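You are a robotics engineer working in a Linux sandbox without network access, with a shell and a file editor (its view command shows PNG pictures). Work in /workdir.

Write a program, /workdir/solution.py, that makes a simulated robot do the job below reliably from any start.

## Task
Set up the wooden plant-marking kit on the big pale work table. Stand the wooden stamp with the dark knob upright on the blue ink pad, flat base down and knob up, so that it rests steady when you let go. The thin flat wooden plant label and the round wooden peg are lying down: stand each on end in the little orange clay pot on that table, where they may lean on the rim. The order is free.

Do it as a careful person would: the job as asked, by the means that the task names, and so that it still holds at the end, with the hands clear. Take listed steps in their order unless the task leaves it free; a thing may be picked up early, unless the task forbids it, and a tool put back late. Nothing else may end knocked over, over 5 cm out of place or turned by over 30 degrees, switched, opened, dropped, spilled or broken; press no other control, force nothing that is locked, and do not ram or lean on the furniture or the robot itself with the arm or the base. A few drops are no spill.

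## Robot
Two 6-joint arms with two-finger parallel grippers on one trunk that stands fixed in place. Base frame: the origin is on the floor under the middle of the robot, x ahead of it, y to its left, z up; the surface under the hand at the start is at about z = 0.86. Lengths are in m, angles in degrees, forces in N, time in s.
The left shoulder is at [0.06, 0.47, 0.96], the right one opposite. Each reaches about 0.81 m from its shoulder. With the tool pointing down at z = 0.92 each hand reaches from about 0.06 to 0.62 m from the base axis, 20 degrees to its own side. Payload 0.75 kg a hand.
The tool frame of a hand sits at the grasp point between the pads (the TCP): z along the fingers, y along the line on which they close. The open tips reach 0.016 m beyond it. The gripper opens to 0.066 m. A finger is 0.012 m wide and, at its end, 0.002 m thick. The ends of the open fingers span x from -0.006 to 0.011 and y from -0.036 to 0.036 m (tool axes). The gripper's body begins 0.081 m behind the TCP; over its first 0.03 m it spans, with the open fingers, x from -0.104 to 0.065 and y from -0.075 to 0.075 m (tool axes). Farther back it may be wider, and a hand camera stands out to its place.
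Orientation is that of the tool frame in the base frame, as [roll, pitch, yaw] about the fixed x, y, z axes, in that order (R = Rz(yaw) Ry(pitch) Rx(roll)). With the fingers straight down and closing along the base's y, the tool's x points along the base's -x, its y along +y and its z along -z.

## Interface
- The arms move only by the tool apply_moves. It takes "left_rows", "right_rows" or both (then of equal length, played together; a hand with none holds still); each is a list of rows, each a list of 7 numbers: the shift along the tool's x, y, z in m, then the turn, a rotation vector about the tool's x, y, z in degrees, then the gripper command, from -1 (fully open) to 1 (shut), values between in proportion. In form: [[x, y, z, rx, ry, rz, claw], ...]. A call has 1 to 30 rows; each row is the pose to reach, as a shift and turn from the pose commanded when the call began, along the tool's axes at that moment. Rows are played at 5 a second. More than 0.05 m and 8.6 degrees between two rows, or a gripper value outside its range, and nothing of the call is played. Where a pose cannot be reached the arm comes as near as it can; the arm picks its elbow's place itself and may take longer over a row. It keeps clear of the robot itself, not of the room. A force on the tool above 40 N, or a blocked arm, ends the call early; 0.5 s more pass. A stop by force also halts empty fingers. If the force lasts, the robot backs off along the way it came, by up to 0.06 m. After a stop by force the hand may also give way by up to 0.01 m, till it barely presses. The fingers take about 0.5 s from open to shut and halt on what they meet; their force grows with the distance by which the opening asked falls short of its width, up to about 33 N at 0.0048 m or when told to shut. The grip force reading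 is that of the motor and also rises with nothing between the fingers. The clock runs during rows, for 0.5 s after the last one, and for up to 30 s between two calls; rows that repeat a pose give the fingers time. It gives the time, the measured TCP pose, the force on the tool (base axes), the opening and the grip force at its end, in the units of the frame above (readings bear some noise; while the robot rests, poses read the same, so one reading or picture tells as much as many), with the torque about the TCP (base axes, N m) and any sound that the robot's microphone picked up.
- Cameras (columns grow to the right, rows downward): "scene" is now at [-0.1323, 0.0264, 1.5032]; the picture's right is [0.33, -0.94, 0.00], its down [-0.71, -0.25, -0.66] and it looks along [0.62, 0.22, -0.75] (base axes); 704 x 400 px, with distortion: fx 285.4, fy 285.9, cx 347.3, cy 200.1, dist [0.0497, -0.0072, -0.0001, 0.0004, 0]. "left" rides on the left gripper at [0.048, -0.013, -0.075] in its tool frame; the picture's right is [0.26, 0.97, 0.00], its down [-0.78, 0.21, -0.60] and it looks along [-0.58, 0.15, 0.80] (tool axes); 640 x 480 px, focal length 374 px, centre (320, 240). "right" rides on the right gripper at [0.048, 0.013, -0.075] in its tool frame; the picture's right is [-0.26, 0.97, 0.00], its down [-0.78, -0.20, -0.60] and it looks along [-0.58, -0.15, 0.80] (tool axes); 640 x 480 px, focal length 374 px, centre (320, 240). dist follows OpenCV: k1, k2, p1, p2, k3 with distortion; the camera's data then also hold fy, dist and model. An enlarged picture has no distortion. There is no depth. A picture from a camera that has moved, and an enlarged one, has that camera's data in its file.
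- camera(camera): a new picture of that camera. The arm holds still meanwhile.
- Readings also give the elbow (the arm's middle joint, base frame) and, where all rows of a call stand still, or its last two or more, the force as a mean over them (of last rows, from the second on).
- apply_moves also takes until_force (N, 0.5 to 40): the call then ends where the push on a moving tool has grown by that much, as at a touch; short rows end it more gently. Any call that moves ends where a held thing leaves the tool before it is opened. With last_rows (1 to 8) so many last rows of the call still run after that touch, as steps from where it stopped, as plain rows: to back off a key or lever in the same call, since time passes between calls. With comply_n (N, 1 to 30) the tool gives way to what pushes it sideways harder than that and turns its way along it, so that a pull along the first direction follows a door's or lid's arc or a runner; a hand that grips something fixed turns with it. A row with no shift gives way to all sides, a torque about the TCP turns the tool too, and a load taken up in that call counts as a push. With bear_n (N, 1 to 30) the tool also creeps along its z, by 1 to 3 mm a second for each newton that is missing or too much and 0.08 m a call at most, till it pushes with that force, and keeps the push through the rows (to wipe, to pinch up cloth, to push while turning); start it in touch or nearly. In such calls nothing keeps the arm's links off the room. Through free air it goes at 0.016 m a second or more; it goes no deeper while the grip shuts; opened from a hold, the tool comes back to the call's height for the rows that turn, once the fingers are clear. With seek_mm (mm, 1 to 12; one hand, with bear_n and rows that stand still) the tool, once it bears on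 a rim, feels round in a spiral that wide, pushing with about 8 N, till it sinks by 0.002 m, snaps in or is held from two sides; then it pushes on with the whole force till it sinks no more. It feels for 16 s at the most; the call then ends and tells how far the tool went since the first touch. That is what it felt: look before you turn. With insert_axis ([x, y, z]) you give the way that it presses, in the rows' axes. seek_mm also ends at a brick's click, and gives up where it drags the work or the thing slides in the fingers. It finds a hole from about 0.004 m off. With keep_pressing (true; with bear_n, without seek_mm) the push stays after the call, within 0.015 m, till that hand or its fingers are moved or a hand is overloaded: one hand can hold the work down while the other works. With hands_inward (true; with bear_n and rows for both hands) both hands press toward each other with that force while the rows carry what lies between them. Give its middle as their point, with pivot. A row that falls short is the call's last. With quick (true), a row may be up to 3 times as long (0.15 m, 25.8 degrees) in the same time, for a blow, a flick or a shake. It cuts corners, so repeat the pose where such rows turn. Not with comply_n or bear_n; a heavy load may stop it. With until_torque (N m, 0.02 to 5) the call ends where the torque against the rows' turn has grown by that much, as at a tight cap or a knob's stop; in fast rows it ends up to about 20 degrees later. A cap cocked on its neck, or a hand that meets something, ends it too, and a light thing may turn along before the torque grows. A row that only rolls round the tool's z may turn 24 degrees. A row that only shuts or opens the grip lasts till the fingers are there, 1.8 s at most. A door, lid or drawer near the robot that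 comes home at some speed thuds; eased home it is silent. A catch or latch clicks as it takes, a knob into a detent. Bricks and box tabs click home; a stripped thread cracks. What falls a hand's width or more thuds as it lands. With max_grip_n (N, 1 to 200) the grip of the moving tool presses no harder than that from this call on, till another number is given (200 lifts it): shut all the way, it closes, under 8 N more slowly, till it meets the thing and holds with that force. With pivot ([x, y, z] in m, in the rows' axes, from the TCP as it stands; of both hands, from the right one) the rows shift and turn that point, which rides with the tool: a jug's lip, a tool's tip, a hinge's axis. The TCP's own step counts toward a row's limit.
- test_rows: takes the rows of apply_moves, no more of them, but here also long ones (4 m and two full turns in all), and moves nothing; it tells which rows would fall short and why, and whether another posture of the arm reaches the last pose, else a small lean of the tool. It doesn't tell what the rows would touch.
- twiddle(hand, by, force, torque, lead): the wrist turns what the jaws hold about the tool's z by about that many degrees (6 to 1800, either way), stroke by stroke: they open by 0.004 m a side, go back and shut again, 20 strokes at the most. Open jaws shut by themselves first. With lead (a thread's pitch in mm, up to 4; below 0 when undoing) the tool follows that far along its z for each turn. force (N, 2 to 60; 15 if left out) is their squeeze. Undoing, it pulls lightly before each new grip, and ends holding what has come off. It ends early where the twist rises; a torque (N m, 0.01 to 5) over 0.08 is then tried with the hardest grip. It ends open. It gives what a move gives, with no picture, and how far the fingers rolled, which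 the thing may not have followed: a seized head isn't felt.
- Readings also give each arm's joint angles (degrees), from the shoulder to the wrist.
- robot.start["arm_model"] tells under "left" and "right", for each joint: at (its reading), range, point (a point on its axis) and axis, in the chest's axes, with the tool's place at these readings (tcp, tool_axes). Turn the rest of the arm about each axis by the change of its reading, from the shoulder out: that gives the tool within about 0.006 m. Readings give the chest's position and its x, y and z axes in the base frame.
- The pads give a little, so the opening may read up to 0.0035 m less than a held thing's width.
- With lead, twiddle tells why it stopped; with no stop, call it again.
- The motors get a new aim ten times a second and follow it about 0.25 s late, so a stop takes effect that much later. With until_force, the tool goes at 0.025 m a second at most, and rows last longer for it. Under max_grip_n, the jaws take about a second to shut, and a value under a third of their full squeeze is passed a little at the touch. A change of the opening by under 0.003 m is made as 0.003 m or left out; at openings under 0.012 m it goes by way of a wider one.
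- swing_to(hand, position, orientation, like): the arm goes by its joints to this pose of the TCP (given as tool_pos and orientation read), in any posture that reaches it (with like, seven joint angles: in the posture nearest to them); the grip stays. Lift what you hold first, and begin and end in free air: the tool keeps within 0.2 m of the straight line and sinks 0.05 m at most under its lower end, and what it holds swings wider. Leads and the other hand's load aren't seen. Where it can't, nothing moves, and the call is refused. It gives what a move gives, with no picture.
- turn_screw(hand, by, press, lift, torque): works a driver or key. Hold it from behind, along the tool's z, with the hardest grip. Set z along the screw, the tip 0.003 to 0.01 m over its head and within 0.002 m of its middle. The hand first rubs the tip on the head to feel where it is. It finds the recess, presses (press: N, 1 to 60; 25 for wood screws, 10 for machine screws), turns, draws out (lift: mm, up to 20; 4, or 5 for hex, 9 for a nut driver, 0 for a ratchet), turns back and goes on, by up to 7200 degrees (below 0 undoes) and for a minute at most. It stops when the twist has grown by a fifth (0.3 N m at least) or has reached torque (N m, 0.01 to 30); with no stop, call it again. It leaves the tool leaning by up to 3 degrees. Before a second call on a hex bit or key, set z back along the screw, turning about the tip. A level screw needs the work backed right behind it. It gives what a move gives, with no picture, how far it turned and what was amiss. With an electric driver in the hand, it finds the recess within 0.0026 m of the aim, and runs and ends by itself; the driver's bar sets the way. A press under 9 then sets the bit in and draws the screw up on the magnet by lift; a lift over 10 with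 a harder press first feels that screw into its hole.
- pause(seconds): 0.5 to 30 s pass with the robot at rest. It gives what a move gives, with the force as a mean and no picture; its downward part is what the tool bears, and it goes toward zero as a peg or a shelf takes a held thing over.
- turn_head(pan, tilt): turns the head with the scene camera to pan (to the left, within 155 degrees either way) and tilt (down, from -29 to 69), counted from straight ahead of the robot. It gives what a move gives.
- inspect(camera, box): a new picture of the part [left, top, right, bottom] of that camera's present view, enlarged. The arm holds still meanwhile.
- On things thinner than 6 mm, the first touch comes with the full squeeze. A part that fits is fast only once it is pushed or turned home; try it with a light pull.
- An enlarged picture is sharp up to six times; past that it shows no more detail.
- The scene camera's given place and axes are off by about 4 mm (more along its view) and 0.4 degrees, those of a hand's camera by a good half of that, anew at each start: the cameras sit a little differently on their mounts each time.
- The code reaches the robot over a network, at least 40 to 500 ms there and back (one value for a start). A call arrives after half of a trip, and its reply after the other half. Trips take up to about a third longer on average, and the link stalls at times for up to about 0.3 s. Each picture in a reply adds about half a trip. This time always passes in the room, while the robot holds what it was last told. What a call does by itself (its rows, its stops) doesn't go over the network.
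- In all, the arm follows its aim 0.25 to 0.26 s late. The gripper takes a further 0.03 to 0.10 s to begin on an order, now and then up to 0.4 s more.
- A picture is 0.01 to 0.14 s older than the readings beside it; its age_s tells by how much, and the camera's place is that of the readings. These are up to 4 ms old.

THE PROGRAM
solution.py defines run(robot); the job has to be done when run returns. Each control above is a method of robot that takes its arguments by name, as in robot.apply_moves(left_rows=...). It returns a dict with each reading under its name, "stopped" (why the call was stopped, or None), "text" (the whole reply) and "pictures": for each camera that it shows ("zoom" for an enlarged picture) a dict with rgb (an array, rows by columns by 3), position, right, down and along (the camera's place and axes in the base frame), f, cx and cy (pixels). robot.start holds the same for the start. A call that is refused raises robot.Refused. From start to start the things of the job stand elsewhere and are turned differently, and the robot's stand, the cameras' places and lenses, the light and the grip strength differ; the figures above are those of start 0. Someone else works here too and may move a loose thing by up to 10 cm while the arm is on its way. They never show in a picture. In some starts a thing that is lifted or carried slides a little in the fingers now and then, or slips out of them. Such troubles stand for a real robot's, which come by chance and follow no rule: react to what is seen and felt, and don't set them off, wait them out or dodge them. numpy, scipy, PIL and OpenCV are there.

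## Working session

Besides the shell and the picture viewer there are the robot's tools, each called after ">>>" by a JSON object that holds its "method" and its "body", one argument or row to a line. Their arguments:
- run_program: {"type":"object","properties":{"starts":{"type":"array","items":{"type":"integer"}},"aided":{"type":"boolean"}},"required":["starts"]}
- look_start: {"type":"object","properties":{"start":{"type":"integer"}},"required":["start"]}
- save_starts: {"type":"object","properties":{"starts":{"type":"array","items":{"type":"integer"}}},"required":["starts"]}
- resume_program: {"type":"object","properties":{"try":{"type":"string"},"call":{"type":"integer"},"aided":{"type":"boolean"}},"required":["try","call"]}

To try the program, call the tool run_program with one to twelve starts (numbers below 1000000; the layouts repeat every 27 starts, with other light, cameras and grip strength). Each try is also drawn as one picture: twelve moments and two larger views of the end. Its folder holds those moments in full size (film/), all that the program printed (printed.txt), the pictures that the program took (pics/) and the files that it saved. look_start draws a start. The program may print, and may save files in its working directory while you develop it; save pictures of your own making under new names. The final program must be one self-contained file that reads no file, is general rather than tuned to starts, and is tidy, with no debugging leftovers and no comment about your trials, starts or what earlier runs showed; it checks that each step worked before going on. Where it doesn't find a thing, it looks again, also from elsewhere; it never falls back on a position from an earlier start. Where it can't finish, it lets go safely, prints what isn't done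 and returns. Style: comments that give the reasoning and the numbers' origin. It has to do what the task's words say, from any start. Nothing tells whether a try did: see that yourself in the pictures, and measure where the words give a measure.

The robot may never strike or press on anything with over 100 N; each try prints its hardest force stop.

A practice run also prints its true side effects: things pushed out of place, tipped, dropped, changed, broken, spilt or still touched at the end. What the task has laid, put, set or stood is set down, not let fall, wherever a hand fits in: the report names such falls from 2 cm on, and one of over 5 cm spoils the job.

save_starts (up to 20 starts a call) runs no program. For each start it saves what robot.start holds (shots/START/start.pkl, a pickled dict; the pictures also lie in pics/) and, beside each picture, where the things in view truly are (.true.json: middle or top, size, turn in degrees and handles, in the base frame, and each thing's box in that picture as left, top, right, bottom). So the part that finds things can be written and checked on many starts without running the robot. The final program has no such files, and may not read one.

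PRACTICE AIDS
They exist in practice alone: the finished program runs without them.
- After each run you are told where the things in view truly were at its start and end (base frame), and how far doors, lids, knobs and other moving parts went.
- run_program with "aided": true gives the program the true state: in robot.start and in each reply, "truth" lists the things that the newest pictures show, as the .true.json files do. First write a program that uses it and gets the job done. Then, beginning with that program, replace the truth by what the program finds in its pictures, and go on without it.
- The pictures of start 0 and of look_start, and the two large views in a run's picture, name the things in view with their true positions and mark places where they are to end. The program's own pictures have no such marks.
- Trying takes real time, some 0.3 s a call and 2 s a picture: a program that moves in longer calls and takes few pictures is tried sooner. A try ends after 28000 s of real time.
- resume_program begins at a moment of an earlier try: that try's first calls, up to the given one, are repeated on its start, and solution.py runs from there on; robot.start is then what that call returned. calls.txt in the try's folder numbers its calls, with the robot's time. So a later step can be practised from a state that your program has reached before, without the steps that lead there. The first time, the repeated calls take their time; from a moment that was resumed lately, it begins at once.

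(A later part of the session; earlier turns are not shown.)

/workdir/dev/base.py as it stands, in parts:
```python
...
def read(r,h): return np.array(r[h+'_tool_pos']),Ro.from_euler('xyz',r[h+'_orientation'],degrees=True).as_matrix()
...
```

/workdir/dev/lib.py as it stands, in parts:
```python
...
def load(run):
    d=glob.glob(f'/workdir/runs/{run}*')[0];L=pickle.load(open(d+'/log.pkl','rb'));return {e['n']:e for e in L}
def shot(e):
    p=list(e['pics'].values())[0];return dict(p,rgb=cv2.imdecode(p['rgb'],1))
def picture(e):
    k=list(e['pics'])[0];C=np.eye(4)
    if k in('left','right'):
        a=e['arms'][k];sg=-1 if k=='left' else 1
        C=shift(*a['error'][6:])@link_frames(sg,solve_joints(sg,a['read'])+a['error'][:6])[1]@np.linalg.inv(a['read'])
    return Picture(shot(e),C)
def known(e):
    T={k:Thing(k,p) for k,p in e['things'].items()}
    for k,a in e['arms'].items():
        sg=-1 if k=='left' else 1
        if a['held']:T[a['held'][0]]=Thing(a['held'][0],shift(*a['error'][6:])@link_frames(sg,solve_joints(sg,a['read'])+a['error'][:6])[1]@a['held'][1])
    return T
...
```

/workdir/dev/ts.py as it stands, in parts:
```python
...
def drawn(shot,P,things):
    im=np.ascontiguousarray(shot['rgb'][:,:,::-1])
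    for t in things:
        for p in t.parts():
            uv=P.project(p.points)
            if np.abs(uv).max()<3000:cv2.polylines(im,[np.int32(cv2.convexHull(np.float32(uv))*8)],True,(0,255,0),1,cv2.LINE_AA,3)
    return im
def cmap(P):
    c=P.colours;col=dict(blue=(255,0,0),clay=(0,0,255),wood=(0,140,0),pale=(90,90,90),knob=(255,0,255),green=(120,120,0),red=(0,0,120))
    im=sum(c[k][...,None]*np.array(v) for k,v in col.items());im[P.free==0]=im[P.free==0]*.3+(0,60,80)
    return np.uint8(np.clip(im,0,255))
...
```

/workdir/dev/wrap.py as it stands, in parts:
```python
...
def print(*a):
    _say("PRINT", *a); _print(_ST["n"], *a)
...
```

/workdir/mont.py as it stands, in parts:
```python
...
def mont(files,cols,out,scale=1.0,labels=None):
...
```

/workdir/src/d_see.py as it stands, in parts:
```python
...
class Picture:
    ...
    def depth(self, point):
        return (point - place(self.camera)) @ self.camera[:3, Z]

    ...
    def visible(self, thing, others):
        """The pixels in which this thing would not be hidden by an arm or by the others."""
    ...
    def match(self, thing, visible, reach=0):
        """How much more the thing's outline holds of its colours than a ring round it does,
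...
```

```bash
cd /workdir; cat src/e_job.py
```

```text
# --------------------------------------------------------------------------------- the job

ROUNDS = 16  # three are needed when nothing is moved and nothing slips
# The two mills at the back, as the head camera shows them: the colour of each one's base plate,
# and the height of the crank handle that sticks out 0.115 m before the plate's front edge.
MILLS = (("green", 0.965), ("red", 0.925))


def same_place(a, b):
    """Whether two sightings agree within 3 mm, whichever way round the thing was taken."""
    axis = Z if a.kind in STICKS else X
    aligned = a.kind == "pot" or abs(a.pose[:3, axis] @ b.pose[:3, axis]) > np.cos(np.radians(5))
    return aligned and norm(a.middle - b.middle) < 0.003


class Job:
    def __init__(self, robot):
        self.robot = robot
        self.arms = [Arm(robot, "left"), Arm(robot, "right")]
        self.things = {}  # by kind, all that is known and not in a hand
        self.fixtures, self.back = [], AREA_HIGH[X]  # the machines, and where they begin
        self.carried = set()  # kinds that have been in a hand, so may be in the pot
        self.failures = {(arm.side, kind): 0 for arm in self.arms for kind in GOAL}
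        self.overview = None

    def others(self, *kinds):
        return [thing for kind, thing in self.things.items() if kind not in kinds]

    def solids(self, *kinds):
        """Everything to keep clear of, save the things of these kinds."""
        return self.fixtures + [solid for thing in self.others(*kinds) for solid in thing.solids()]

    # The head camera.

    def enlarge(self, points, border):
        """An enlarged picture of the part of the view that holds these points."""
        pixels = self.overview.project(np.array(points))
        border = border * self.overview.scale(np.mean(points, 0))
        box = np.clip([pixels.min(0) - border, pixels.max(0) + border], 0, self.overview.size)
        reply = self.robot.inspect(camera="scene", box=[int(edge) for edge in box.ravel()])
        return Picture(reply["pictures"]["zoom"])

    def close_up(self, *things):
        return self.enlarge([thing.at(height) for thing in things
                             for height in (0, HEIGHT[thing.kind])], 0.06)

    def tiles(self):
        """The whole work area in two pictures that overlap by more than the label's length."""
        return [self.enlarge([(x, y, TABLE) for x in (AREA_LOW[X], AREA_HIGH[X]) for y in ys], 0.01)
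                for ys in ((AREA_LOW[Y], 0.11), (-0.05, AREA_HIGH[Y]))]

    def find_machines(self, tiles):
        """Fence off the row of machines along the back of the table, going by the mills."""
        x, y = np.meshgrid(*[np.arange(-36, 37) * CELL] * 2, indexing="ij")
        # The front strip of a base plate, 0.11 m wide, with bare table before and beside it.
        plate = (x >= 0) & (x < 0.024) & (np.abs(y) < 0.055)
        bare = (x > -0.024) & (x < 0.024) & (np.abs(y) < 0.07) & ~plate
        fronts = []
        for colour, height in MILLS:
            view = np.max([tile.from_above(colour, 0.006) for tile in tiles], 0)
            answer = cv2.filter2D(view, -1, plate / plate.sum() - bare / bare.sum())
            if answer.max() > 0.25:
                front = area_points(0).reshape(-1, 3)[answer.argmax()]
                fronts.append(front)
                self.fixtures.append(Solid(shift(*front[:2], height) @ turn(Y, 90),
                                           (-0.014, -0.014, -0.115), (0.014, 0.014, 0), True))
        if len(fronts) < len(MILLS):
            self.fixtures = []
            raise Setback("the mills are not in sight")
        # Wheel and cranks stand 0.032 m before the plates; further right, a press 0.06 m.
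        self.back, right = np.mean(fronts, 0)[X] - 0.032, fronts[0][Y] - 0.2
        self.fixtures += [Solid(shift(), (self.back, right, 0), (2, 2, 2)),
                          Solid(shift(), (self.back - 0.03, -2, 0), (2, right, 2))]

    def search(self, kind, pictures, least_seen=0):
        """The best find of a thing on the table in any of the pictures, or None."""
        finds = [find for picture in pictures
                 for find in picture.search(kind, self.others(kind), self.back + 0.01)]
        return max((find for find in finds if find[1].seen >= least_seen), key=merit, default=None)

    def find(self, kind, tiles, least_seen=0):
        """Look for one thing on the table, then measure it in a close-up. None if not found."""
        find, known = self.search(kind, tiles, least_seen), self.things.get(kind)
        if find is None:
            return None
        if known and kind not in self.carried and same_place(find[0], known):
            return known
        picture = self.close_up(find[0])
        thing = (self.search(kind, [picture], least_seen) or find)[0]
        return picture.right_way_round(thing, self.others()) if kind in STICKS else thing

    def find_in_pot(self, picture):
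        """Find the sticks that have been carried and are not on the table, the clearest first."""
        while kinds := [kind for kind in STICKS if kind in self.carried and kind not in self.things]:
            thing, match = max((picture.search_pot(kind, self.things["pot"], self.others())
                                for kind in kinds), key=lambda find: find[1].contrast)
            if match.contrast < FOUND * 0.7:
                return
            self.things[thing.kind] = thing

    def survey(self):
        """Find all five things anew, with a hand camera where the head camera fails."""
        tiles = self.tiles()
        if not self.fixtures:
            self.find_machines(tiles)
        last = dict(self.things)
        for kind in SHAPES:
            # A stick that pokes out of the pot looks like one lying half hidden behind it,
            # so at first only those count that lie wholly in view.
            self.things[kind] = self.find(kind, tiles, 0.85 * (kind in STICKS))
            if self.things[kind] is None:
                del self.things[kind]
        if "pot" in self.things and self.carried & set(STICKS) - set(self.things):
            self.find_in_pot(self.close_up(Thing("label", self.things["pot"].pose)))
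        for kind in SHAPES:
            if kind not in self.things and (thing := self.find(kind, tiles)):
                self.things[kind] = thing
            elif kind not in self.things:
                self.scout(kind, last.get(kind))

    # The hand cameras.

    def look(self, arm, target=None):
        """Match the arm to the known things that its camera shows.

        Returns the picture and the kinds that were seen in their places. The target counts
        most, so that what error remains lies elsewhere.
        """
        shot = self.robot.camera(camera=arm.side)["pictures"][arm.side]
        picture = Picture(shot, arm.pose @ np.linalg.inv(arm.read_pose))
        others = self.others() + ([arm.held.moved(arm.pose)] if arm.held else [])
        rows, pivot = arm.sensitivity(arm.joints), place(arm.pose)
        doubt = rows @ arm.doubt @ rows.T
        sights = []
        for thing in self.others():
            if picture.depth(thing.middle) < 0.05 or (thing.kind in STICKS and thing.standing):
                continue  # behind the camera, or in the pot, where its pose is known but roughly
            rates = picture.rates(thing.middle[None], pivot)[0]
            spread = np.sqrt(np.linalg.eigvalsh(rates @ doubt @ rates.T).max())
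            match = picture.match(thing, picture.visible(thing, others), int(min(3 * spread + 6, 100)))
            if match.contrast > FOUND * 0.8:
                noise = 3 + picture.scale(thing.middle) * (0.002 + 0.02 * (1 - match.seen))
                sights.append((thing, rates / noise, match.offset / noise))
        # One error of the hand has to explain all offsets; a moved thing will not fit in.
        for count in range(len(sights), 0, -1):
            for chosen in combinations(sights, count):
                things, rates, offsets = zip(*chosen)
                rates, offsets = np.vstack(rates), np.concatenate(offsets)
                weighed = np.linalg.solve(rates @ doubt @ rates.T + np.eye(2 * count), offsets)
                if offsets @ weighed > 10 + 4 * count:
                    continue
                plays = [0.0005 if thing.kind == target else 0.0015 for thing in things]
                reach = 0.007 * max(picture.scale(thing.middle) for thing in things)
                twist, information, pull = picture.align(
                    things, plays, others, pivot, doubt, doubt @ rates.T @ weighed, reach)
                motion = twisted(twist, pivot)
                if all(picture.match(thing.moved(motion), picture.visible(thing, others)).contrast
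                       > FOUND * 0.8 for thing in things):
                    # The things seem to have moved by the opposite of the hand's error.
                    noise = np.linalg.inv(information + np.eye(6) * 1e-3)
                    believed = arm.pose
                    arm.learn(rows, -noise @ pull, noise)
                    picture.camera = arm.pose @ np.linalg.inv(believed) @ picture.camera
                    return picture, {thing.kind for thing in things}
        return picture, set()

    def viewpoint(self, arm, point, near):
        """Joints, close to the given ones, for a view of the point and of many known things."""
        rng = np.random.default_rng(sum(self.failures.values()))
        heading, tilt, roll, back = rng.uniform([0, 0, -180, 0.13], [360, 45, 180, 0.2], (6000, 4)).T
        # That puts the point a little above the gap between the fingertips in the picture.
        poses = shift(*point) @ pointing(heading, tilt) @ turn(Z, roll) @ shift(0.2 * back, 0, -back)
        cost = np.abs(arm.joints_for(poses) - near).max(-1) / 40
        marks = np.array([point] + [thing.middle for thing in self.others()])
        camera = poses @ arm.mount
        local = carry(np.linalg.inv(camera), marks)
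        framed = (np.abs(local[..., :2]) < local[..., 2:] * [0.7, 0.5]).all(-1)
        finger = FINGER_BALLS + [0, OPEN / 2, 0, 0.003]
        fingers = np.vstack([finger, finger * [1, -1, 1, 1]])
        framed &= in_view(place(camera), marks, carry(poses, fingers[:, :3]), fingers[:, 3])
        cost += np.where(framed[:, 0], -0.6 * framed.sum(-1), np.inf)
        # Before its first look the hand may be a good centimetre off, so it keeps well away.
        lower = [(poses, OPEN), (shift(0.015, 0, -0.03) @ poses, OPEN)]
        cost = rate(arm, lower, self.solids(), cost + 4)
        if not np.isfinite(cost.min()):
            raise Setback(f"the {arm.side} hand gets no view of the place")
        return arm.joints_for(poses[cost.argmin()])

    def scout(self, kind, last):
        """Search with a hand camera: where the thing last was, behind the pot, and all over."""
        points = [last.middle] if last else []
        if "pot" in self.things:
            points.append(self.overview.along_ray(self.things["pot"].at(HEIGHT["pot"]), 0))
        points += [np.array([x, y, TABLE]) for y in (0.35, 0.1, -0.1, -0.35) for x in (0.32, 0.52)]
        for point in points:
            arm = self.arms[int(point[Y] < 0)]
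            self.park([other for other in self.arms if other is not arm])
            self.travel(arm, self.viewpoint(arm, point, arm.joints))
            picture = self.look(arm)[0]
            if "pot" in self.things:
                self.find_in_pot(picture)
            if kind not in self.things and (find := self.search(kind, [picture])):
                self.things[kind] = find[0]
            if kind in self.things:
                break
        self.park(self.arms)

    # Moving things.

    def travel(self, arm, joints, more_solids=()):
        arm.follow(plan_route(arm, joints, self.solids() + list(more_solids)))

    def park(self, arms, more_solids=()):
        """Take these arms out to the sides, open, where they hide nothing from the head camera."""
        for arm in arms:
            joints = arm.joints_for(shift(0.25, -0.55 * arm.sign, 1.16) @ pointing(0, 0))
            if np.abs(joints - arm.joints).max() > 10:
                self.travel(arm, joints, more_solids)
            if arm.claw > -1:
                arm.grip(OPEN)

    def confirm(self, arm, kind):
        if kind not in self.look(arm, kind)[1]:
            raise Setback(f"the {kind} is not where it was")

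    def pick(self, arm, kind, grasp):
        thing = self.things[kind]
        above = shift(z=HOVER) @ grasp
        self.travel(arm, self.viewpoint(arm, thing.middle, arm.joints_for(above)))
        self.confirm(arm, kind)
        self.travel(arm, arm.joints_for(above))
        arm.grip(APPROACH[kind])
        self.confirm(arm, kind)
        if thing.standing:
            arm.settle(shift(z=0.015) @ grasp, 0.003)
            self.confirm(arm, kind)
            arm.settle(grasp)
        else:
            # The label is but 4 mm thick, so the fingertips feel for the table first.
            arm.settle(shift(z=0.02) @ grasp, 0.003)
            self.confirm(arm, kind)
            arm.settle(shift(z=0.014) @ grasp)
            arm.line(shift(z=0.008) @ grasp)
            if not arm.lower(0.024):
                raise Setback("the fingertips did not meet the table")
            too_high = place(arm.pose)[Z] - place(grasp)[Z]
            if too_high > 0.01:
                raise Setback("the fingertips met something above the table")
            arm.learn(arm.sensitivity(arm.joints)[5:], [-too_high], np.eye(1) * 0.001 ** 2)
        arm.grip(0)
        arm.held = in_hand(self.things.pop(kind), arm.pose)
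        self.carried.add(kind)
        self.check_hold(arm)
        arm.line(above, 0.008)
        self.check_hold(arm)

    def check_hold(self, arm):
        """The opening reads the thing's width, less up to 3.5 mm that the pads give."""
        kind = arm.held.kind
        if not WIDTH[kind] - 0.008 < arm.opening < WIDTH[kind] + 0.005:
            arm.held = None
            raise Setback(f"the {kind} is not properly in the fingers")

    def measure_hold(self, arm, picture):
        """See how the thing sits in the fingers: it may have slid, or swivelled about them."""
        tool = arm.pose
        axes = np.kron(np.eye(2), tool[:3, :3])
        doubt = axes @ np.diag([0.025, 0.1, 0.025, 0.005, 0.003, 0.005]) ** 2 @ axes.T
        thing, match = picture.refine(arm.held.moved(tool), self.others(), 0.025, doubt, place(tool))
        if match.contrast > FOUND:
            arm.held = thing.moved(np.linalg.inv(tool))

    def base_in_place(self, arm, kind):
        """Check on the pad or the pot with both cameras, and on the thing in the hand.
        Returns None if the base is hidden from both."""
        base, held = self.things[kind], arm.held.moved(arm.pose)
        in_place = kind in self.look(arm, kind)[1] or None
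        picture = self.close_up(base, held)
        found, match = picture.refine(base, self.others() + [held], 0.01)
        if match.contrast > FOUND:
            in_place = norm(found.middle - base.middle) < 0.006
        elif match.seen > 0.4:
            in_place = False
        self.measure_hold(arm, picture)
        return in_place

    def deliver(self, arm, waiting):
        """Carry the held thing to its base and set it down; waiting is a place to step back to."""
        kind, base, just_found = arm.held.kind, GOAL[arm.held.kind], False
        for _ in range(6):
            cost, tool = plan_goal(arm, self.things[base], self.solids(base), place(self.overview.camera))
            if not np.isfinite(cost):
                break
            self.travel(arm, arm.joints_for(shift(z=CARRY_IN[kind]) @ tool))
            self.check_hold(arm)
            planned = arm.held.moved(tool)
            in_place = self.base_in_place(arm, base)
            if in_place or (in_place is None and just_found):
                # Where the thing sits a little differently, the hand makes up for it.
                now = arm.held.moved(tool)
                if norm(now.at(0) - planned.at(0)) < 0.015 and abs(now.lean - planned.lean) < 6:
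                    return self.set_down(arm, shift(*planned.at(0) - now.at(0)) @ tool)
            else:
                self.travel(arm, waiting)
                self.check_hold(arm)
                self.find_base_again(base)
                just_found = True
        raise Setback(f"the {kind} cannot be brought to the {base}")

    def find_base_again(self, base):
        found = self.find(base, self.tiles())
        if found is None:
            raise Setback(f"the {base} is not in sight")
        motion = found.pose @ np.linalg.inv(self.things[base].pose)
        for stick in self.others("pad", "pot", "stamp"):
            if base == "pot" and is_in(stick, self.things["pot"]):
                self.things[stick.kind] = stick.moved(motion)
        self.things[base] = found

    def set_down(self, arm, tool):
        kind = arm.held.kind
        arm.settle(shift(z=CARRY_IN[kind]) @ tool, 0.003)
        arm.settle(shift(z=0.018) @ tool, 0.002)
        arm.line(shift(z=0.01) @ tool)
        self.check_hold(arm)
        # The stamp must stand before it is let go. A stick needs no push, which would only
        # swivel it: it stops at the pot's floor as reckoned, or sooner if it touches.
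        arm.lower(0.024 if kind == "stamp" else 0.014)
        self.let_go(arm)

    def let_go(self, arm):
        thing, arm.held = arm.held.moved(arm.pose), None
        arm.grip(RELEASE[thing.kind])
        arm.line(arm.pose @ shift(z=-HOVER), 0.008)
        self.things[thing.kind] = thing
        if thing.kind in STICKS and thing.standing:
            # It has toppled to the rim, on a side that is not known yet: give it a wide berth.
            reach = Solid(self.things["pot"].pose, (-0.05, -0.05, 0), (0.05, 0.05, 0.125), True)
            self.park([arm], [reach])

    def put_back(self, arm, grasp):
        """Lay the held thing down as it was picked up, on the nearest free spot."""
        x, y = grid(*[np.arange(-0.12, 0.13, 0.02)] * 2)
        poses = shift(x, y) @ grasp
        balls = cover(arm.held)
        gap = gaps(self.solids() + ROBOT_SOLIDS, carry(poses, balls[:, :3]), balls[:, 3]).min(-1)
        cost = rate(arm, [(shift(z=HOVER) @ poses, OPEN), (poses, OPEN)], self.solids(),
                    5 * np.hypot(x, y) + crowding(gap))
        self.travel(arm, arm.joints_for(shift(z=HOVER) @ poses[cost.argmin()]))
        arm.lower(HOVER + 0.01)
        self.let_go(arm)

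    def transfer(self, kind):
        thing, base = self.things[kind], self.things[GOAL[kind]]
        solids, eye = self.solids(kind, base.kind), place(self.overview.camera)
        plans = [plan_transfer(arm, thing, base, solids, eye) for arm in self.arms]
        # An arm that has failed at this thing gives way to the other, if that can do it at all.
        cost, arm, grasp = min(plans, key=lambda p: p.cost + 0.5 * self.failures[p.arm.side, kind])
        try:
            if not np.isfinite(cost):
                raise Setback(f"neither arm can bring the {kind} to the {base.kind}")
            self.pick(arm, kind, grasp)
            self.deliver(arm, arm.joints)
        except Setback as setback:
            print(f"Trying again: {setback}.")
            self.failures[arm.side, kind] += 1
            if arm.held:
                self.put_back(arm, grasp)
            elif place(arm.pose)[Z] < TABLE + 0.1:
                arm.grip(APPROACH[kind])
                arm.line(shift(z=HOVER) @ arm.pose)

    def is_done(self, kind):
        thing, base = self.things.get(kind), self.things.get(GOAL[kind])
        if thing is None or base is None:
            return False
        if kind in STICKS:
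            return is_in(thing, base) and thing.standing
        # Upright at the height of the felt, with its foot well inside the felt's edge.
        x, y, z = place(np.linalg.inv(base.pose) @ thing.pose)
        return thing.lean < 10 and abs(x) < 0.025 and abs(y) < 0.018 and z > HEIGHT["pad"] / 2

    def work(self):
        """Go on till all is seen to be done, and return what is not."""
        for round_number in range(ROUNDS + 1):
            try:
                self.park(self.arms)
                if self.overview is None:
                    self.robot.turn_head(pan=0, tilt=45)  # takes in the whole work area
                    self.overview = Picture(self.robot.camera(camera="scene")["pictures"]["scene"])
                self.survey()
                # The peg goes in before the label: it is shorter, so leaves more room to work.
                left = [kind for kind in GOAL if not self.is_done(kind)
                        and kind in self.things and GOAL[kind] in self.things]
                if not left or round_number == ROUNDS:
                    break
                self.transfer(min(left, key=lambda kind: sum(
                    self.failures[arm.side, kind] for arm in self.arms) // 3))
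            except Setback as setback:
                print(f"Trying again: {setback}.")
        return [kind for kind in GOAL if not self.is_done(kind)]


def run(robot):
    undone = Job(robot).work()
    for kind in undone:
        print(f"Not done: the {kind} is not seen standing at the {GOAL[kind]}.")
    if not undone:
        print("Done: the stamp stands on the pad, the peg and the label in the pot.")
```

```bash
cd /workdir; cat dev/wrap.py dev/lib.py dev/ed.py dev/sm.py dev/tp.py; ls runs | tail -30
```

```text
# ======== development wrapper ========
import pickle, traceback, builtins, time
np.set_printoptions(precision=1, suppress=True, linewidth=200)
_LOG, _EV, _ST = [], [], {"n": 0, "t": 0, "truth": {}}
def _say(*a):
    _EV.append("%3d %5.1f " % (_ST["n"], _ST["t"]) + " ".join(str(x) for x in a))
_print = builtins.print
def print(*a):
    _say("PRINT", *a); _print(_ST["n"], *a)
class _Robot:
    def __init__(s, r): s._r = r; s.start = r.start; s.Refused = r.Refused
    def __getattr__(s, name):
        f = getattr(s._r, name)
        def call(**kw):
            rep = f(**kw); _ST["n"] += 1; _ST["t"] = rep.get("clock", _ST["t"])
            job = _ST.get("job")
            e = dict(n=_ST["n"], name=name, kw=kw, rep={k: v for k, v in rep.items() if k not in ("text", "pictures")}, pics={})
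            for k, p in rep.get("pictures", {}).items():
                e["pics"][k] = dict(p, rgb=cv2.imencode(".png", p["rgb"])[1])
            if job and e["pics"]:
                e["things"] = {k: t.pose for k, t in job.things.items() if t}
                e["arms"] = {a.side: dict(error=a.error, doubt=a.doubt, read=a.read_pose, held=a.held and (a.held.kind, a.held.pose)) for a in job.arms}
            if rep.get("stopped"): _say("STOPPED", rep["stopped"])
            _LOG.append(e); return rep
        return call
def _tap(cls, name, tell):
    f = getattr(cls, name) if cls else globals()[name]
    def g(*a, **k):
        before = tell(None, *a, **k); out = f(*a, **k); _say(name, before(out)); return out
    setattr(cls, name, g) if cls else globals().__setitem__(name, g)
def _d(a, b):
    return "%s mm %s deg" % ((place(b) - place(a)) * 1000, np.degrees(Rotation.from_matrix(b[:3, :3] @ a[:3, :3].T).as_rotvec()))
def _th(t): return "None" if t is None else "%s %s lean %.0f" % (t.kind, t.middle * 1000, t.lean)
def _look(_, job, arm, target=None):
    p = arm.pose; return lambda o: "%s %s %s %s" % (arm.side, target, sorted(o[1]), _d(p, arm.pose))
_tap(Job, "look", _look)
_tap(Job, "find", lambda _, j, k, *t: lambda o: _th(o))
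_tap(Job, "find_machines", lambda _, j, t: lambda o: "back %.3f" % j.back)
_tap(Job, "base_in_place", lambda _, j, a, k: lambda o: o)
def _mh(_, job, arm, pic):
    h = arm.held; return lambda o: "tool frame foot %s, middle %s" % (_d(h.pose, arm.held.pose), (arm.held.middle - h.middle) * 1000)
_tap(Job, "measure_hold", _mh)
_tap(Picture, "search_pot", lambda _, p, k, *a: lambda o: "%s c%.2f s%.2f" % (_th(o[0]), o[1].contrast, o[1].seen))
_tap(Arm, "settle", lambda _, a, pose, *r: lambda o: "%s miss %s" % (place(pose) * 1000, _d(pose, a.pose)))
def _lo(_, a, d):
    p = a.pose; return lambda o: "%s %s F %s" % (o, _d(p, a.pose), _LOG[-1]["rep"][a.side + "_wrist_force"])
_tap(Arm, "lower", _lo)
_tap(Arm, "grip", lambda _, a, o_: lambda o: "%.3f -> %.4f %s N" % (o_, a.opening, _LOG[-1]["rep"][a.side + "_grasp_force"]))
_tap(Job, "travel", lambda _, j, a, q, *r: lambda o: "%s %s miss %s open %.4f" % (a.side, q.round(), a.joints - q, a.opening))
_tl = lambda T: np.degrees(np.arccos(-T[2, 2]))
_tap(None, "plan_transfer", lambda _, a, t, *r: lambda o: "%s %s cost %.1f tilt %.0f" % (a.side, t.kind, o.cost, _tl(o.grasp)))
_tap(None, "plan_goal", lambda _, a, *r: lambda o: "cost %.1f tilt %.0f" % (o[0], _tl(o[1])))
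_init = Job.__init__
def _init2(s, r): _init(s, r); _ST["job"] = s
Job.__init__ = _init2
_run = run
def run(robot):
    t0 = time.process_time()
    try: _run(_Robot(robot))
    except Exception: _say(traceback.format_exc()); _print(traceback.format_exc()[-900:])
    finally:
        _say("cpu %.0f" % (time.process_time() - t0))
        open("events.txt", "w").write("\n".join(_EV) + "\n"); pickle.dump(_LOG, open("log.pkl", "wb"))
import sys,json,glob,pickle,time,os
sys.path.insert(0,'/workdir');from mont import mont
exec(''.join(open(f'/workdir/src/{f}.py').read() for f in('a_geom','b_arm','c_plan','d_see','e_job')))
np.set_printoptions(precision=2,suppress=True,linewidth=200)
exec(open('/workdir/dev/tp.py').read().split('\n',3)[3].split('if __name__')[0])
exec('def drawn'+open('/workdir/dev/ts.py').read().split('def drawn')[1].split('if __name__')[0])
def load(run):
    d=glob.glob(f'/workdir/runs/{run}*')[0];L=pickle.load(open(d+'/log.pkl','rb'));return {e['n']:e for e in L}
def shot(e):
    p=list(e['pics'].values())[0];return dict(p,rgb=cv2.imdecode(p['rgb'],1))
def picture(e):
    k=list(e['pics'])[0];C=np.eye(4)
    if k in('left','right'):
        a=e['arms'][k];sg=-1 if k=='left' else 1
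        C=shift(*a['error'][6:])@link_frames(sg,solve_joints(sg,a['read'])+a['error'][:6])[1]@np.linalg.inv(a['read'])
    return Picture(shot(e),C)
def known(e):
    T={k:Thing(k,p) for k,p in e['things'].items()}
    for k,a in e['arms'].items():
        sg=-1 if k=='left' else 1
        if a['held']:T[a['held'][0]]=Thing(a['held'][0],shift(*a['error'][6:])@link_frames(sg,solve_joints(sg,a['read'])+a['error'][:6])[1]@a['held'][1])
    return T
def ab(rgb):
    r,g,b=np.moveaxis(np.log(cv2.GaussianBlur(np.float32(rgb),(0,0),1)+4),-1,0);a=r-g;b=b-g;m=(g>np.percentile(g,60))
    a-=np.median(a[m]);b-=np.median(b[m])
    return [np.uint8(np.clip(128+x*500,0,255))[...,None].repeat(3,2) for x in(a,b)]
def sub(f,*pairs):
    s=open(f'/workdir/src/{f}.py').read()
    for a,b in pairs:
        if isinstance(a,tuple):
            i=s.index(a[0]);j=s.index(a[1],i) if a[1] else len(s);s=s[:i]+b+s[j:]
        else:
            assert s.count(a)==1,(f,a,s.count(a));s=s.replace(a,b)
    open(f'/workdir/src/{f}.py','w').write(s)
# short summary of runs: python3 dev/sm.py 009
import sys,glob,re
for d in sorted(glob.glob(f'/workdir/runs/{sys.argv[1]}*'),key=lambda d:int(d.split('start')[1])):
    ev=open(d+'/events.txt').read().split('\n');o=[]
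    for l in ev:
        w=l.split()
        if len(w)<3:continue
        if w[2]=='lower':o.append('lo%s%s'%(w[3][0],re.findall(r'-?\d+\.?\d*',l.split('[')[1])[2]))
        if w[2]=='grip' and w[3]=='0.000':o.append('g%.1f'%(float(w[5])*1000))
        if w[2]=='plan_goal':o.append('c'+w[4])
        if w[2]=='measure_hold':o.append('mh'+','.join('%.0f'%float(x) for x in re.findall(r'-?\d+\.?\d*',l.split('foot')[1])[:6]))
        if w[2]=='base_in_place' and w[3]!='True':o.append('B'+w[3])
        if w[2]=='search_pot':o.append('%s:%s/%s'%(w[3][0],w[-3],w[-2][1:]))
        if w[2]=='plan_transfer' and w[3]=='left':o.append('|'+w[4])
        if w[2] in('PRINT','STOPPED'):o.append('<%s %s>'%(w[0],' '.join(w[3:]).replace('Trying again: ','')[:34]))
    print(d.split('/')[-1],' '.join(o))
import sys,json,glob,pickle,time
src=''.join(open(f'src/{f}.py').read() for f in('a_geom','b_arm','c_plan'));exec(src)
np.set_printoptions(precision=2,suppress=True,linewidth=200)
NAMES={'rubber stamp':'stamp','ink pad':'pad','dolly peg':'peg','seedling pot':'pot','plant label':'label'}
def true_thing(t):
    k=NAMES[t['name']];x,y,z=t['centre']
    if k in('peg','label'):return Thing(k,shift(x,y,z)@turn(Z,t['yaw']+(90 if k=='label' else 0))@turn(Y,90)@shift(z=-HEIGHT[k]/2))
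    return Thing(k,shift(x,y,TABLE)@turn(Z,t['yaw']))
def mills(gx,gy):
    return [Solid(shift(),(gx-.032,gy-.2,.8),(1.2,gy+.7,1.45)),Solid(shift(),(gx-.06,-1.5,.8),(1.2,gy-.2,1.45))]+[
      Solid(shift(gx,gy+dy,z)@turn(Y,90),(-.014,-.014,-.116),(.014,.014,0),True) for dy,z in((0,.965),(.4,.925))]
class R_:pass
def layout(s):
    T={}
    for ss in(s,s+27):
      for f in glob.glob(f'shots/{ss}/pics/*.true.json'):
        for t in json.load(open(f))['things']:T[t['name']]=t
    g=T['coffee mill crank']['pivot'] if 'coffee mill crank' in T else np.array(T['grain mill crank']['pivot'])-[0,.4,0]
    r=R_();r.start=pickle.load(open(f'shots/{s}/start.pkl','rb'))
    return {NAMES[n]:true_thing(T[n]) for n in NAMES},mills(g[0]+.022,g[1]),r
if __name__=='__main__':
  for s in map(int,sys.argv[1:]) if sys.argv[1:] else range(27):
    W,fix,r=layout(s);A=[Arm(r,h) for h in('left','right')];o=[];t0=time.time()
    for k in('stamp','peg','label'):
        sol=fix+[x for n in W if n not in(k,GOAL[k]) for x in W[n].solids()]
        P=min((plan_transfer(a,W[k],W[GOAL[k]],sol,np.array([-.12,0,1.51])) for a in A),key=lambda p:p.cost);a=P.arm
        if not np.isfinite(P.cost):o.append(k+' NONE');continue
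        a.held=in_hand(W[k],P.grasp);a.read_pose=shift(z=HOVER)@P.grasp;a.opening=WIDTH[k]
        c,tool=plan_goal(a,W[GOAL[k]],sol,np.array([-.12,0,1.51]))
        try:n=len(plan_route(a,a.joints_for(shift(z=CARRY_IN[k])@tool),sol+W[GOAL[k]].solids()))
        except Setback:n=-1
        tl=lambda T:np.degrees(np.arccos(-T[2,2]))
        rev=k!='stamp' and a.held.moved(P.grasp).pose[:3,2]@W[k].pose[:3,2]<0
        W[k]=a.held.moved(tool);ln=W[k].lean
        if k=='peg':
            z=W[k].pose[:3,2];h=np.degrees(np.arctan2(z[1],z[0]));W[k]=Thing(k,shift(*W[k].at(0))@turn(Z,h)@turn(Y,18))
        o.append('%s %s%s c%.1f t%2.0f>%2.0f ln%2.0f n%2d'%(k[:3],a.side[0],'R' if rev else ' ',P.cost,tl(P.grasp),tl(tool),ln,n)+(' x%+d'%np.sign(a.held.at(0)[0]) if k!='stamp' else ''));a.held=None
    print(s,' | '.join(o),'%.0fs'%(time.time()-t0))
003_start0
004_start0
005_start0
005_start17
005_start23
005_start9
006_start17
007_start0
008_start0
008_start1
008_start2
008_start3
009_start4
009_start5
009_start6
009_start7
009_start8
009_start9
```

```bash
cd /workdir; python3 dev/sm.py 009; head -30 runs/009_start6/events.txt | cut -c1-200; grep -n -B8 -A3 "PRINT Trying" runs/009_start8/events.txt | cut -c1-220; cat mont.py; grep -n "def drawn" -A14 dev/ts.py; grep -n "def cmap" -A6 dev/ts.py
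```

```text
009_start4 |stamp g23.5 c0.6 mh-2,1,1,1,-2,2 loT-10.9 |peg loT-6.1 g10.9 c0.9 mh3,0,-1,-0,0,-0 loF-12.1 p:14/0.70 |label loT-5.7 g17.1 c2.4 mh-4,2,-1,-0,0,0 loF-15.3 p:14/0.68 l:28/0.74 p:14/0.68 <124 Done: the stamp stands on the pad,>
009_start5 |stamp g22.3 c0.4 mh8,2,-8,-0,6,-0 loT-12.5 |peg loT-4.8 g10.7 c0.9 mh-4,1,4,-0,-0,0 loF-13. p:167/0.63 |label loT-9.7 g16.8 c2.4 mh-0,1,5,0,0,0 loF-13.4 p:23/0.76 l:21/0.74 l:23/0.78 <126 Done: the stamp stands on the pad,>
009_start6 |stamp <14 the stamp is not where it was.> |stamp g22.9 c0.9 mh6,4,-1,-0,1,0 loT-2.7 |peg <55 the peg is not where it was.> |peg loT-9.8 g11.1 c2.2 mh-1,-2,-3,0,-0,-0 loT-4.1 p:19/0.39 |label loT-7.1 g17.0 c3.5 mh-0,1,2,-0,0,-0 loF-14. p:20/0.75 l:21/0.80 p:14/0.45 <150 Done: the stamp stands on the pad,>
009_start7 |stamp g22.5 c0.3 mh4,-0,-1,0,3,-0 loT-12.3 |peg loT-9.6 g13.0 c1.1 mh-4,1,5,-0,-3,1 loF-13.9 p:1/0.51 |label loT-2.3 g16.8 c5.5 mh0,0,0,0,0,0 loF-14.5 p:162/0.60 l:32/0.79 p:0/0.51 <135 Done: the stamp stands on the pad,>
009_start8 |stamp g22.0 c0.4 mh2,3,-0,-0,4,2 loT-11.9 |peg <52 the peg is not where it was.> |peg loT-9.9 g10.8 c2.2 mh-1,1,5,-0,-3,0 <92 the right arm was stopped: None.> loT3.4 |peg loT-3.6 g10.8 c1.5 mh-2,2,2,-0,-1,0 loF-11.5 p:17/0.71 |label loT-9.5 g16.9 c2.7 mh-7,0,10,-0,-5,0 loT-8.7 p:15/0.75 l:19/0.84 p:12/0.73 <187 Done: the stamp stands on the pad,>
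009_start9 |stamp g22.5 c0.5 mh-8,-3,1,1,-8,2 c0.1 mh-2,-2,1,2,-2,1 loT-12.1 |peg loT-4.2 g11.1 c2.7 mh-7,-1,9,0,-7,-0 c1.7 mh-0,-0,-1,0,-0,-0 loT-3.6 p:17/0.58 |label loT-7.9 g16.9 c3.8 mh-3,-0,3,-0,-1,0 loF-11.7 p:12/0.67 l:25/0.92 p:12/0.67 <130 Done: the stamp stands on the pad,>
  1   3.8 travel left [-23. -26.  95.   0. 110. -23.] miss [-1.3 -0.2  0.8  1.  -0.5 -1. ] open 0.0659
  3   9.6 travel right [-23. -26.  95.   0. 110. -23.] miss [-1.8 -0.   0.3  1.1  0.2 -1.6] open 0.0659
  7  10.7 find_machines back 0.664
  8  10.7 find pad [584.9 130.1 867.5] lean 0
  9  10.7 find pot [437.1 130.4 894. ] lean 0
 10  10.7 find stamp [306.2 240.6 896. ] lean 0
 11  10.7 find peg [ 399.8 -191.6  867. ] lean 90
 12  10.7 find label [318. -47. 862.] lean 90
 12  10.7 plan_transfer left stamp cost 0.5 tilt 30
 12  10.7 plan_transfer right stamp cost inf tilt 0
 13  20.6 travel left [ 82.  -8. 105. -28.  88. 125.] miss [ 0.  -0.6 -0.4 -1.3 -0.2  0.4] open 0.0659
 14  20.6 look left stamp ['pad', 'pot'] [-13.3  -3.8  -0.4] mm [-1.4  0.1 -1.8] deg
 14  20.6 PRINT Trying again: the stamp is not where it was.
 15  24.9 travel left [-21. -24.  93.   0. 110. -21.] miss [-0.5  0.2  0.   0.9  0.3 -0.5] open 0.0659
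 17  24.9 find pad [584.9 130.1 867.5] lean 0
 17  24.9 find pot [437.1 130.4 894. ] lean 0
 17  24.9 find stamp [306.2 240.6 896. ] lean 0
 17  24.9 find peg [ 399.8 -191.6  867. ] lean 90
 17  24.9 find label [318. -47. 862.] lean 90
 17  24.9 plan_transfer left stamp cost 0.5 tilt 30
 17  24.9 plan_transfer right stamp cost inf tilt 0
 18  31.8 travel left [ 76. -20. 125. -32.  67. 126.] miss [-0.1  0.2 -0.4 -0.2  0.2  0.1] open 0.0659
 19  31.8 look left stamp ['pot', 'stamp'] [ 2.4 -0.7  2.2] mm [ 1.4  0.1 -0.3] deg
 20  33.5 travel left [ 58.   3. 110. -30.  76. 113.] miss [ 1.5 -0.2  0.2 -0.9 -0.2  1.2] open 0.0659
 21  34.7 grip 0.066 -> 0.0659 0.1 N
 22  34.7 look left stamp ['stamp'] [-3.3 -3.5  3.1] mm [0.2 0.  0.4] deg
 24  37.1 settle [306.7 241.  934.8] miss [-1.   1.5 -0.6] mm [0.3 0.2 0.5] deg
 25  37.1 look left stamp ['stamp'] [-0.1  0.7 -1.7] mm [ 0.  -0.3 -0.2] deg
 26  38.2 settle [306.7 241.  919.8] miss [-0.5  0.1 -0.1] mm [ 0.2  0.2 -0. ] deg
 27  39.6 grip 0.000 -> 0.0229 26.9 N
35- 46  57.3 find label [246.8 268.5 862. ] lean 90
36- 46  57.3 plan_transfer left peg cost 1.5 tilt 20
37- 46  57.3 plan_transfer right peg cost 9.1 tilt 42
38- 48  72.0 travel left [ 76.  -2. 105. -28.  73. -91.] miss [ 0.2 -0.   0.6 -0.6 -0.2  0.8] open 0.0659
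39- 49  72.0 look left peg ['label', 'peg'] [ 0.3  4.6 -2.5] mm [ 0.3  0.1 -0.1] deg
40- 50  74.0 travel left [ 72.   6. 112. -23.  60. -93.] miss [ 0.9 -0.1 -0.5 -1.1  0.6  0.1] open 0.0659
41- 51  75.5 grip 0.040 -> 0.0399 0.1 N
42- 52  75.5 look left peg [] [0. 0. 0.] mm [0. 0. 0.] deg
43: 52  75.5 PRINT Trying again: the peg is not where it was.
44- 53  77.2 grip 0.040 -> 0.0399 0.2 N
45- 56  88.0 travel left [-25. -25.  94.   0. 111. -25.] miss [-0.8 -0.9  0.4  1.1 -0.4 -0.5] open 0.0399
46- 57  89.5 grip 0.066 -> 0.0659 0.0 N
--
61- 75 115.6 settle [241.7  43.9 889.9] miss [-0.2 -1.6 -3.8] mm [-0.6 -0.   0.7] deg
62- 83 123.2 lower True [ 0.2  0.1 -9.9] mm [ 0.1  0.  -0.3] deg F [1.8, 15.5, 3.0]
63- 84 124.8 grip 0.000 -> 0.0108 32.5 N
64- 85 126.7 plan_goal cost 2.2 tilt 62
65- 87 133.3 travel right [ 50.  45.  45.  54.  54. -69.] miss [ 0.3  0.5 -1.7 -0.8  0.4  0.6] open 0.0108
66- 88 133.3 look right pot [] [0. 0. 0.] mm [0. 0. 0.] deg
67- 89 133.3 measure_hold tool frame foot [-1.1  1.4  4.6] mm [-0.2 -3.2  0.5] deg, middle [-0.1  0.9  2.1]
68- 89 133.3 base_in_place True
69: 92 136.8 PRINT Trying again: the right arm was stopped: None.
70- 94 143.4 travel right [  77.   35.   67.  -19.   71. -109.] miss [ 0.3 -2.7 -0.8 -0.8  0.5  0.6] open 0.0108
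71- 97 146.4 lower True [-2.3  3.7  3.4] mm [ 0.8 -0.7  0.4] deg F [-0.3, 1.1, -5.6]
72- 98 147.9 grip 0.030 -> 0.0298 0.1 N
import sys,cv2,numpy as np
def mont(files,cols,out,scale=1.0,labels=None):
    ims=[]
    for k,f in enumerate(files):
        im=cv2.imread(f) if isinstance(f,str) else f
        im=cv2.resize(im,None,fx=scale,fy=scale,interpolation=cv2.INTER_AREA if scale<1 else cv2.INTER_CUBIC)
        lab=labels[k] if labels else (f[-30:] if isinstance(f,str) else str(k))
        cv2.putText(im,lab,(4,14),0,0.45,(0,255,255),1)
        ims.append(im)
    h=max(i.shape[0] for i in ims);w=max(i.shape[1] for i in ims)
    rows=(len(ims)+cols-1)//cols
    M=np.zeros((rows*h,cols*w,3),np.uint8)
    for k,i in enumerate(ims): M[k//cols*h:k//cols*h+i.shape[0],k%cols*w:k%cols*w+i.shape[1]]=i
    cv2.imwrite(out,M)
if __name__=='__main__':
    mont(sys.argv[4:],int(sys.argv[2]),sys.argv[1],float(sys.argv[3]))
6:def drawn(shot,P,things):
7-    im=np.ascontiguousarray(shot['rgb'][:,:,::-1])
8-    for t in things:
9-        for p in t.parts():
10-            uv=P.project(p.points)
11-            if np.abs(uv).max()<3000:cv2.polylines(im,[np.int32(cv2.convexHull(np.float32(uv))*8)],True,(0,255,0),1,cv2.LINE_AA,3)
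12-    return im
13-def cmap(P):
14-    c=P.colours;col=dict(blue=(255,0,0),clay=(0,0,255),wood=(0,140,0),pale=(90,90,90),knob=(255,0,255),green=(120,120,0),red=(0,0,120))
15-    im=sum(c[k][...,None]*np.array(v) for k,v in col.items());im[P.free==0]=im[P.free==0]*.3+(0,60,80)
16-    return np.uint8(np.clip(im,0,255))
17-def head(t):
18-    a=t.pose[:3,2] if t.kind in('peg','label') else t.pose[:3,0];return np.degrees(np.arctan2(a[1],a[0]))
19-if __name__=='__main__':
20-  ims=[]
13:def cmap(P):
14-    c=P.colours;col=dict(blue=(255,0,0),clay=(0,0,255),wood=(0,140,0),pale=(90,90,90),knob=(255,0,255),green=(120,120,0),red=(0,0,120))
15-    im=sum(c[k][...,None]*np.array(v) for k,v in col.items());im[P.free==0]=im[P.free==0]*.3+(0,60,80)
16-    return np.uint8(np.clip(im,0,255))
17-def head(t):
18-    a=t.pose[:3,2] if t.kind in('peg','label') else t.pose[:3,0];return np.degrees(np.arctan2(a[1],a[0]))
19-if __name__=='__main__':
```

```bash
cd /workdir; cat > /tmp/a.py <<'E'
exec(open('dev/lib.py').read())
ims=[];lab=[]
for r,n in (('009_start6',14),('009_start6',55),('009_start8',52),('008_start1',14)):
    L=load(r);e=L[n];P=picture(e);T=known(e)
    ims+= [drawn(shot(e),P,T.values()),cmap(P)];lab+=[f'{r} {n}']*2
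    for k,t in T.items():
        if P.depth(t.middle)>.05: print(r,n,k,P.match(t,P.visible(t,list(T.values())),40))
mont(ims,4,'v/a.png',0.62,lab)
L=load('009_start8')
for n in (90,91,92):
    e=L[n];print(n,e['name'],len(e['kw'].get('right_rows',[])),np.array(e['kw']['right_rows'][-1]),{k:v for k,v in e['rep'].items() if 'right' in k or k in('stopped',)})
E
python3 /tmp/a.py; grep -n -A4 "^92\|^91" runs/009_start8/calls.txt | cut -c1-400 | head
```

```text
009_start6 14 pad Match(contrast=np.float64(0.3735611909069121), seen=np.float64(0.4085510688836104), offset=array([16, 22]))
009_start6 14 pot Match(contrast=np.float64(0.7524653592845425), seen=np.float64(0.9902349147858129), offset=array([ 8, 27]))
009_start6 14 stamp Match(contrast=np.float64(0.6345366180563966), seen=np.float64(1.0), offset=array([-1, 12]))
009_start6 14 peg Match(contrast=0, seen=0, offset=array([0., 0.]))
009_start6 14 label Match(contrast=0, seen=0, offset=array([0., 0.]))
009_start6 55 pad Match(contrast=0, seen=0, offset=array([0., 0.]))
009_start6 55 pot Match(contrast=0, seen=0, offset=array([0., 0.]))
009_start6 55 peg Match(contrast=np.float64(0.0004059142665937543), seen=np.float64(0.823053493241957), offset=array([-21,  37]))
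009_start6 55 label Match(contrast=np.float64(0.8585900738835335), seen=np.float64(0.4658297149329809), offset=array([ 5, -3]))
009_start6 55 stamp Match(contrast=0, seen=0, offset=array([0., 0.]))
009_start8 52 pad Match(contrast=0, seen=0, offset=array([0., 0.]))
009_start8 52 pot Match(contrast=0, seen=0, offset=array([0., 0.]))
009_start8 52 peg Match(contrast=np.float64(0.004883844405412674), seen=np.float64(0.7433907786700352), offset=array([-40,  40]))
009_start8 52 label Match(contrast=np.float64(0.07332026953327947), seen=np.float64(0.024866602818443016), offset=array([40,  1]))
008_start1 14 pad Match(contrast=np.float64(0.7743299696594477), seen=np.float64(0.8746199507745765), offset=array([ 9, -2]))
008_start1 14 pot Match(contrast=np.float64(0.8604867977555841), seen=np.float64(1.0), offset=array([ 8, 10]))
008_start1 14 stamp Match(contrast=np.float64(0.3084506094455719), seen=np.float64(1.0), offset=array([ 5, 10]))
008_start1 14 peg Match(contrast=np.float64(0.5295427711680532), seen=np.float64(1.0), offset=array([10, 13]))
008_start1 14 label Match(contrast=np.float64(0.821463517844677), seen=np.float64(0.9577464788732394), offset=array([ 5, 14]))
90 apply_moves 1 [-0.02 -0.   -0.02  0.76 -1.45 -0.93  1.  ] {'stopped': None, 'right_tool_pos': [0.4049, 0.1286, 1.0345], 'right_orientation': [-178.8, 63.3, -82.0], 'right_wrist_force': [23.9, 26.5, 2.1], 'right_wrist_torque': [-0.27, 0.1, 0.38], 'right_opening': 0.0108, 'right_grasp_force': 32.8, 'right_joint angles': [49.1, 46.2, 0.0, 43.9, 55.8, 52.9, -68.4], 'right_elbow': [0.2289, -0.275, 1.125], "right joints allow a turn about the tool's z of": [240.0, -100.0]}
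91 apply_moves 1 [ 0.    0.01 -0.   -1.56  0.59 -0.08  1.  ] {'stopped': None, 'right_tool_pos': [0.4011, 0.124, 1.0336], 'right_orientation': [-179.6, 63.1, -81.6], 'right_wrist_force': [21.0, 25.1, 0.7], 'right_wrist_torque': [0.07, -0.23, -0.36], 'right_opening': 0.0108, 'right_grasp_force': 32.4, 'right_joint angles': [48.8, 45.3, 0.0, 45.6, 56.6, 53.8, -69.7], 'right_elbow': [0.2281, -0.2779, 1.1289], "right joints allow a turn about the tool's z of": [240.0, -100.0]}
92 apply_moves 1 [-0.01 -0.   -0.    1.64 -0.27 -0.67  1.  ] {'stopped': None, 'right_tool_pos': [0.4038, 0.1238, 1.0344], 'right_orientation': [-178.5, 62.8, -81.3], 'right_wrist_force': [2.6, 1.2, -7.8], 'right_wrist_torque': [-0.13, 0.24, 0.39], 'right_opening': 0.0108, 'right_grasp_force': 33.4, 'right_joint angles': [48.8, 45.2, 0.0, 45.5, 55.8, 53.3, -69.3], 'right_elbow': [0.2281, -0.2779, 1.1289], "right joints allow a turn about the tool's z of": [240.0, -100.0]}
91:91 135.9 s apply_moves
92:92 136.8 s apply_moves
93-93 142.0 s apply_moves
94-94 143.4 s apply_moves
95-95 144.4 s apply_moves
96-96 145.3 s apply_moves
```

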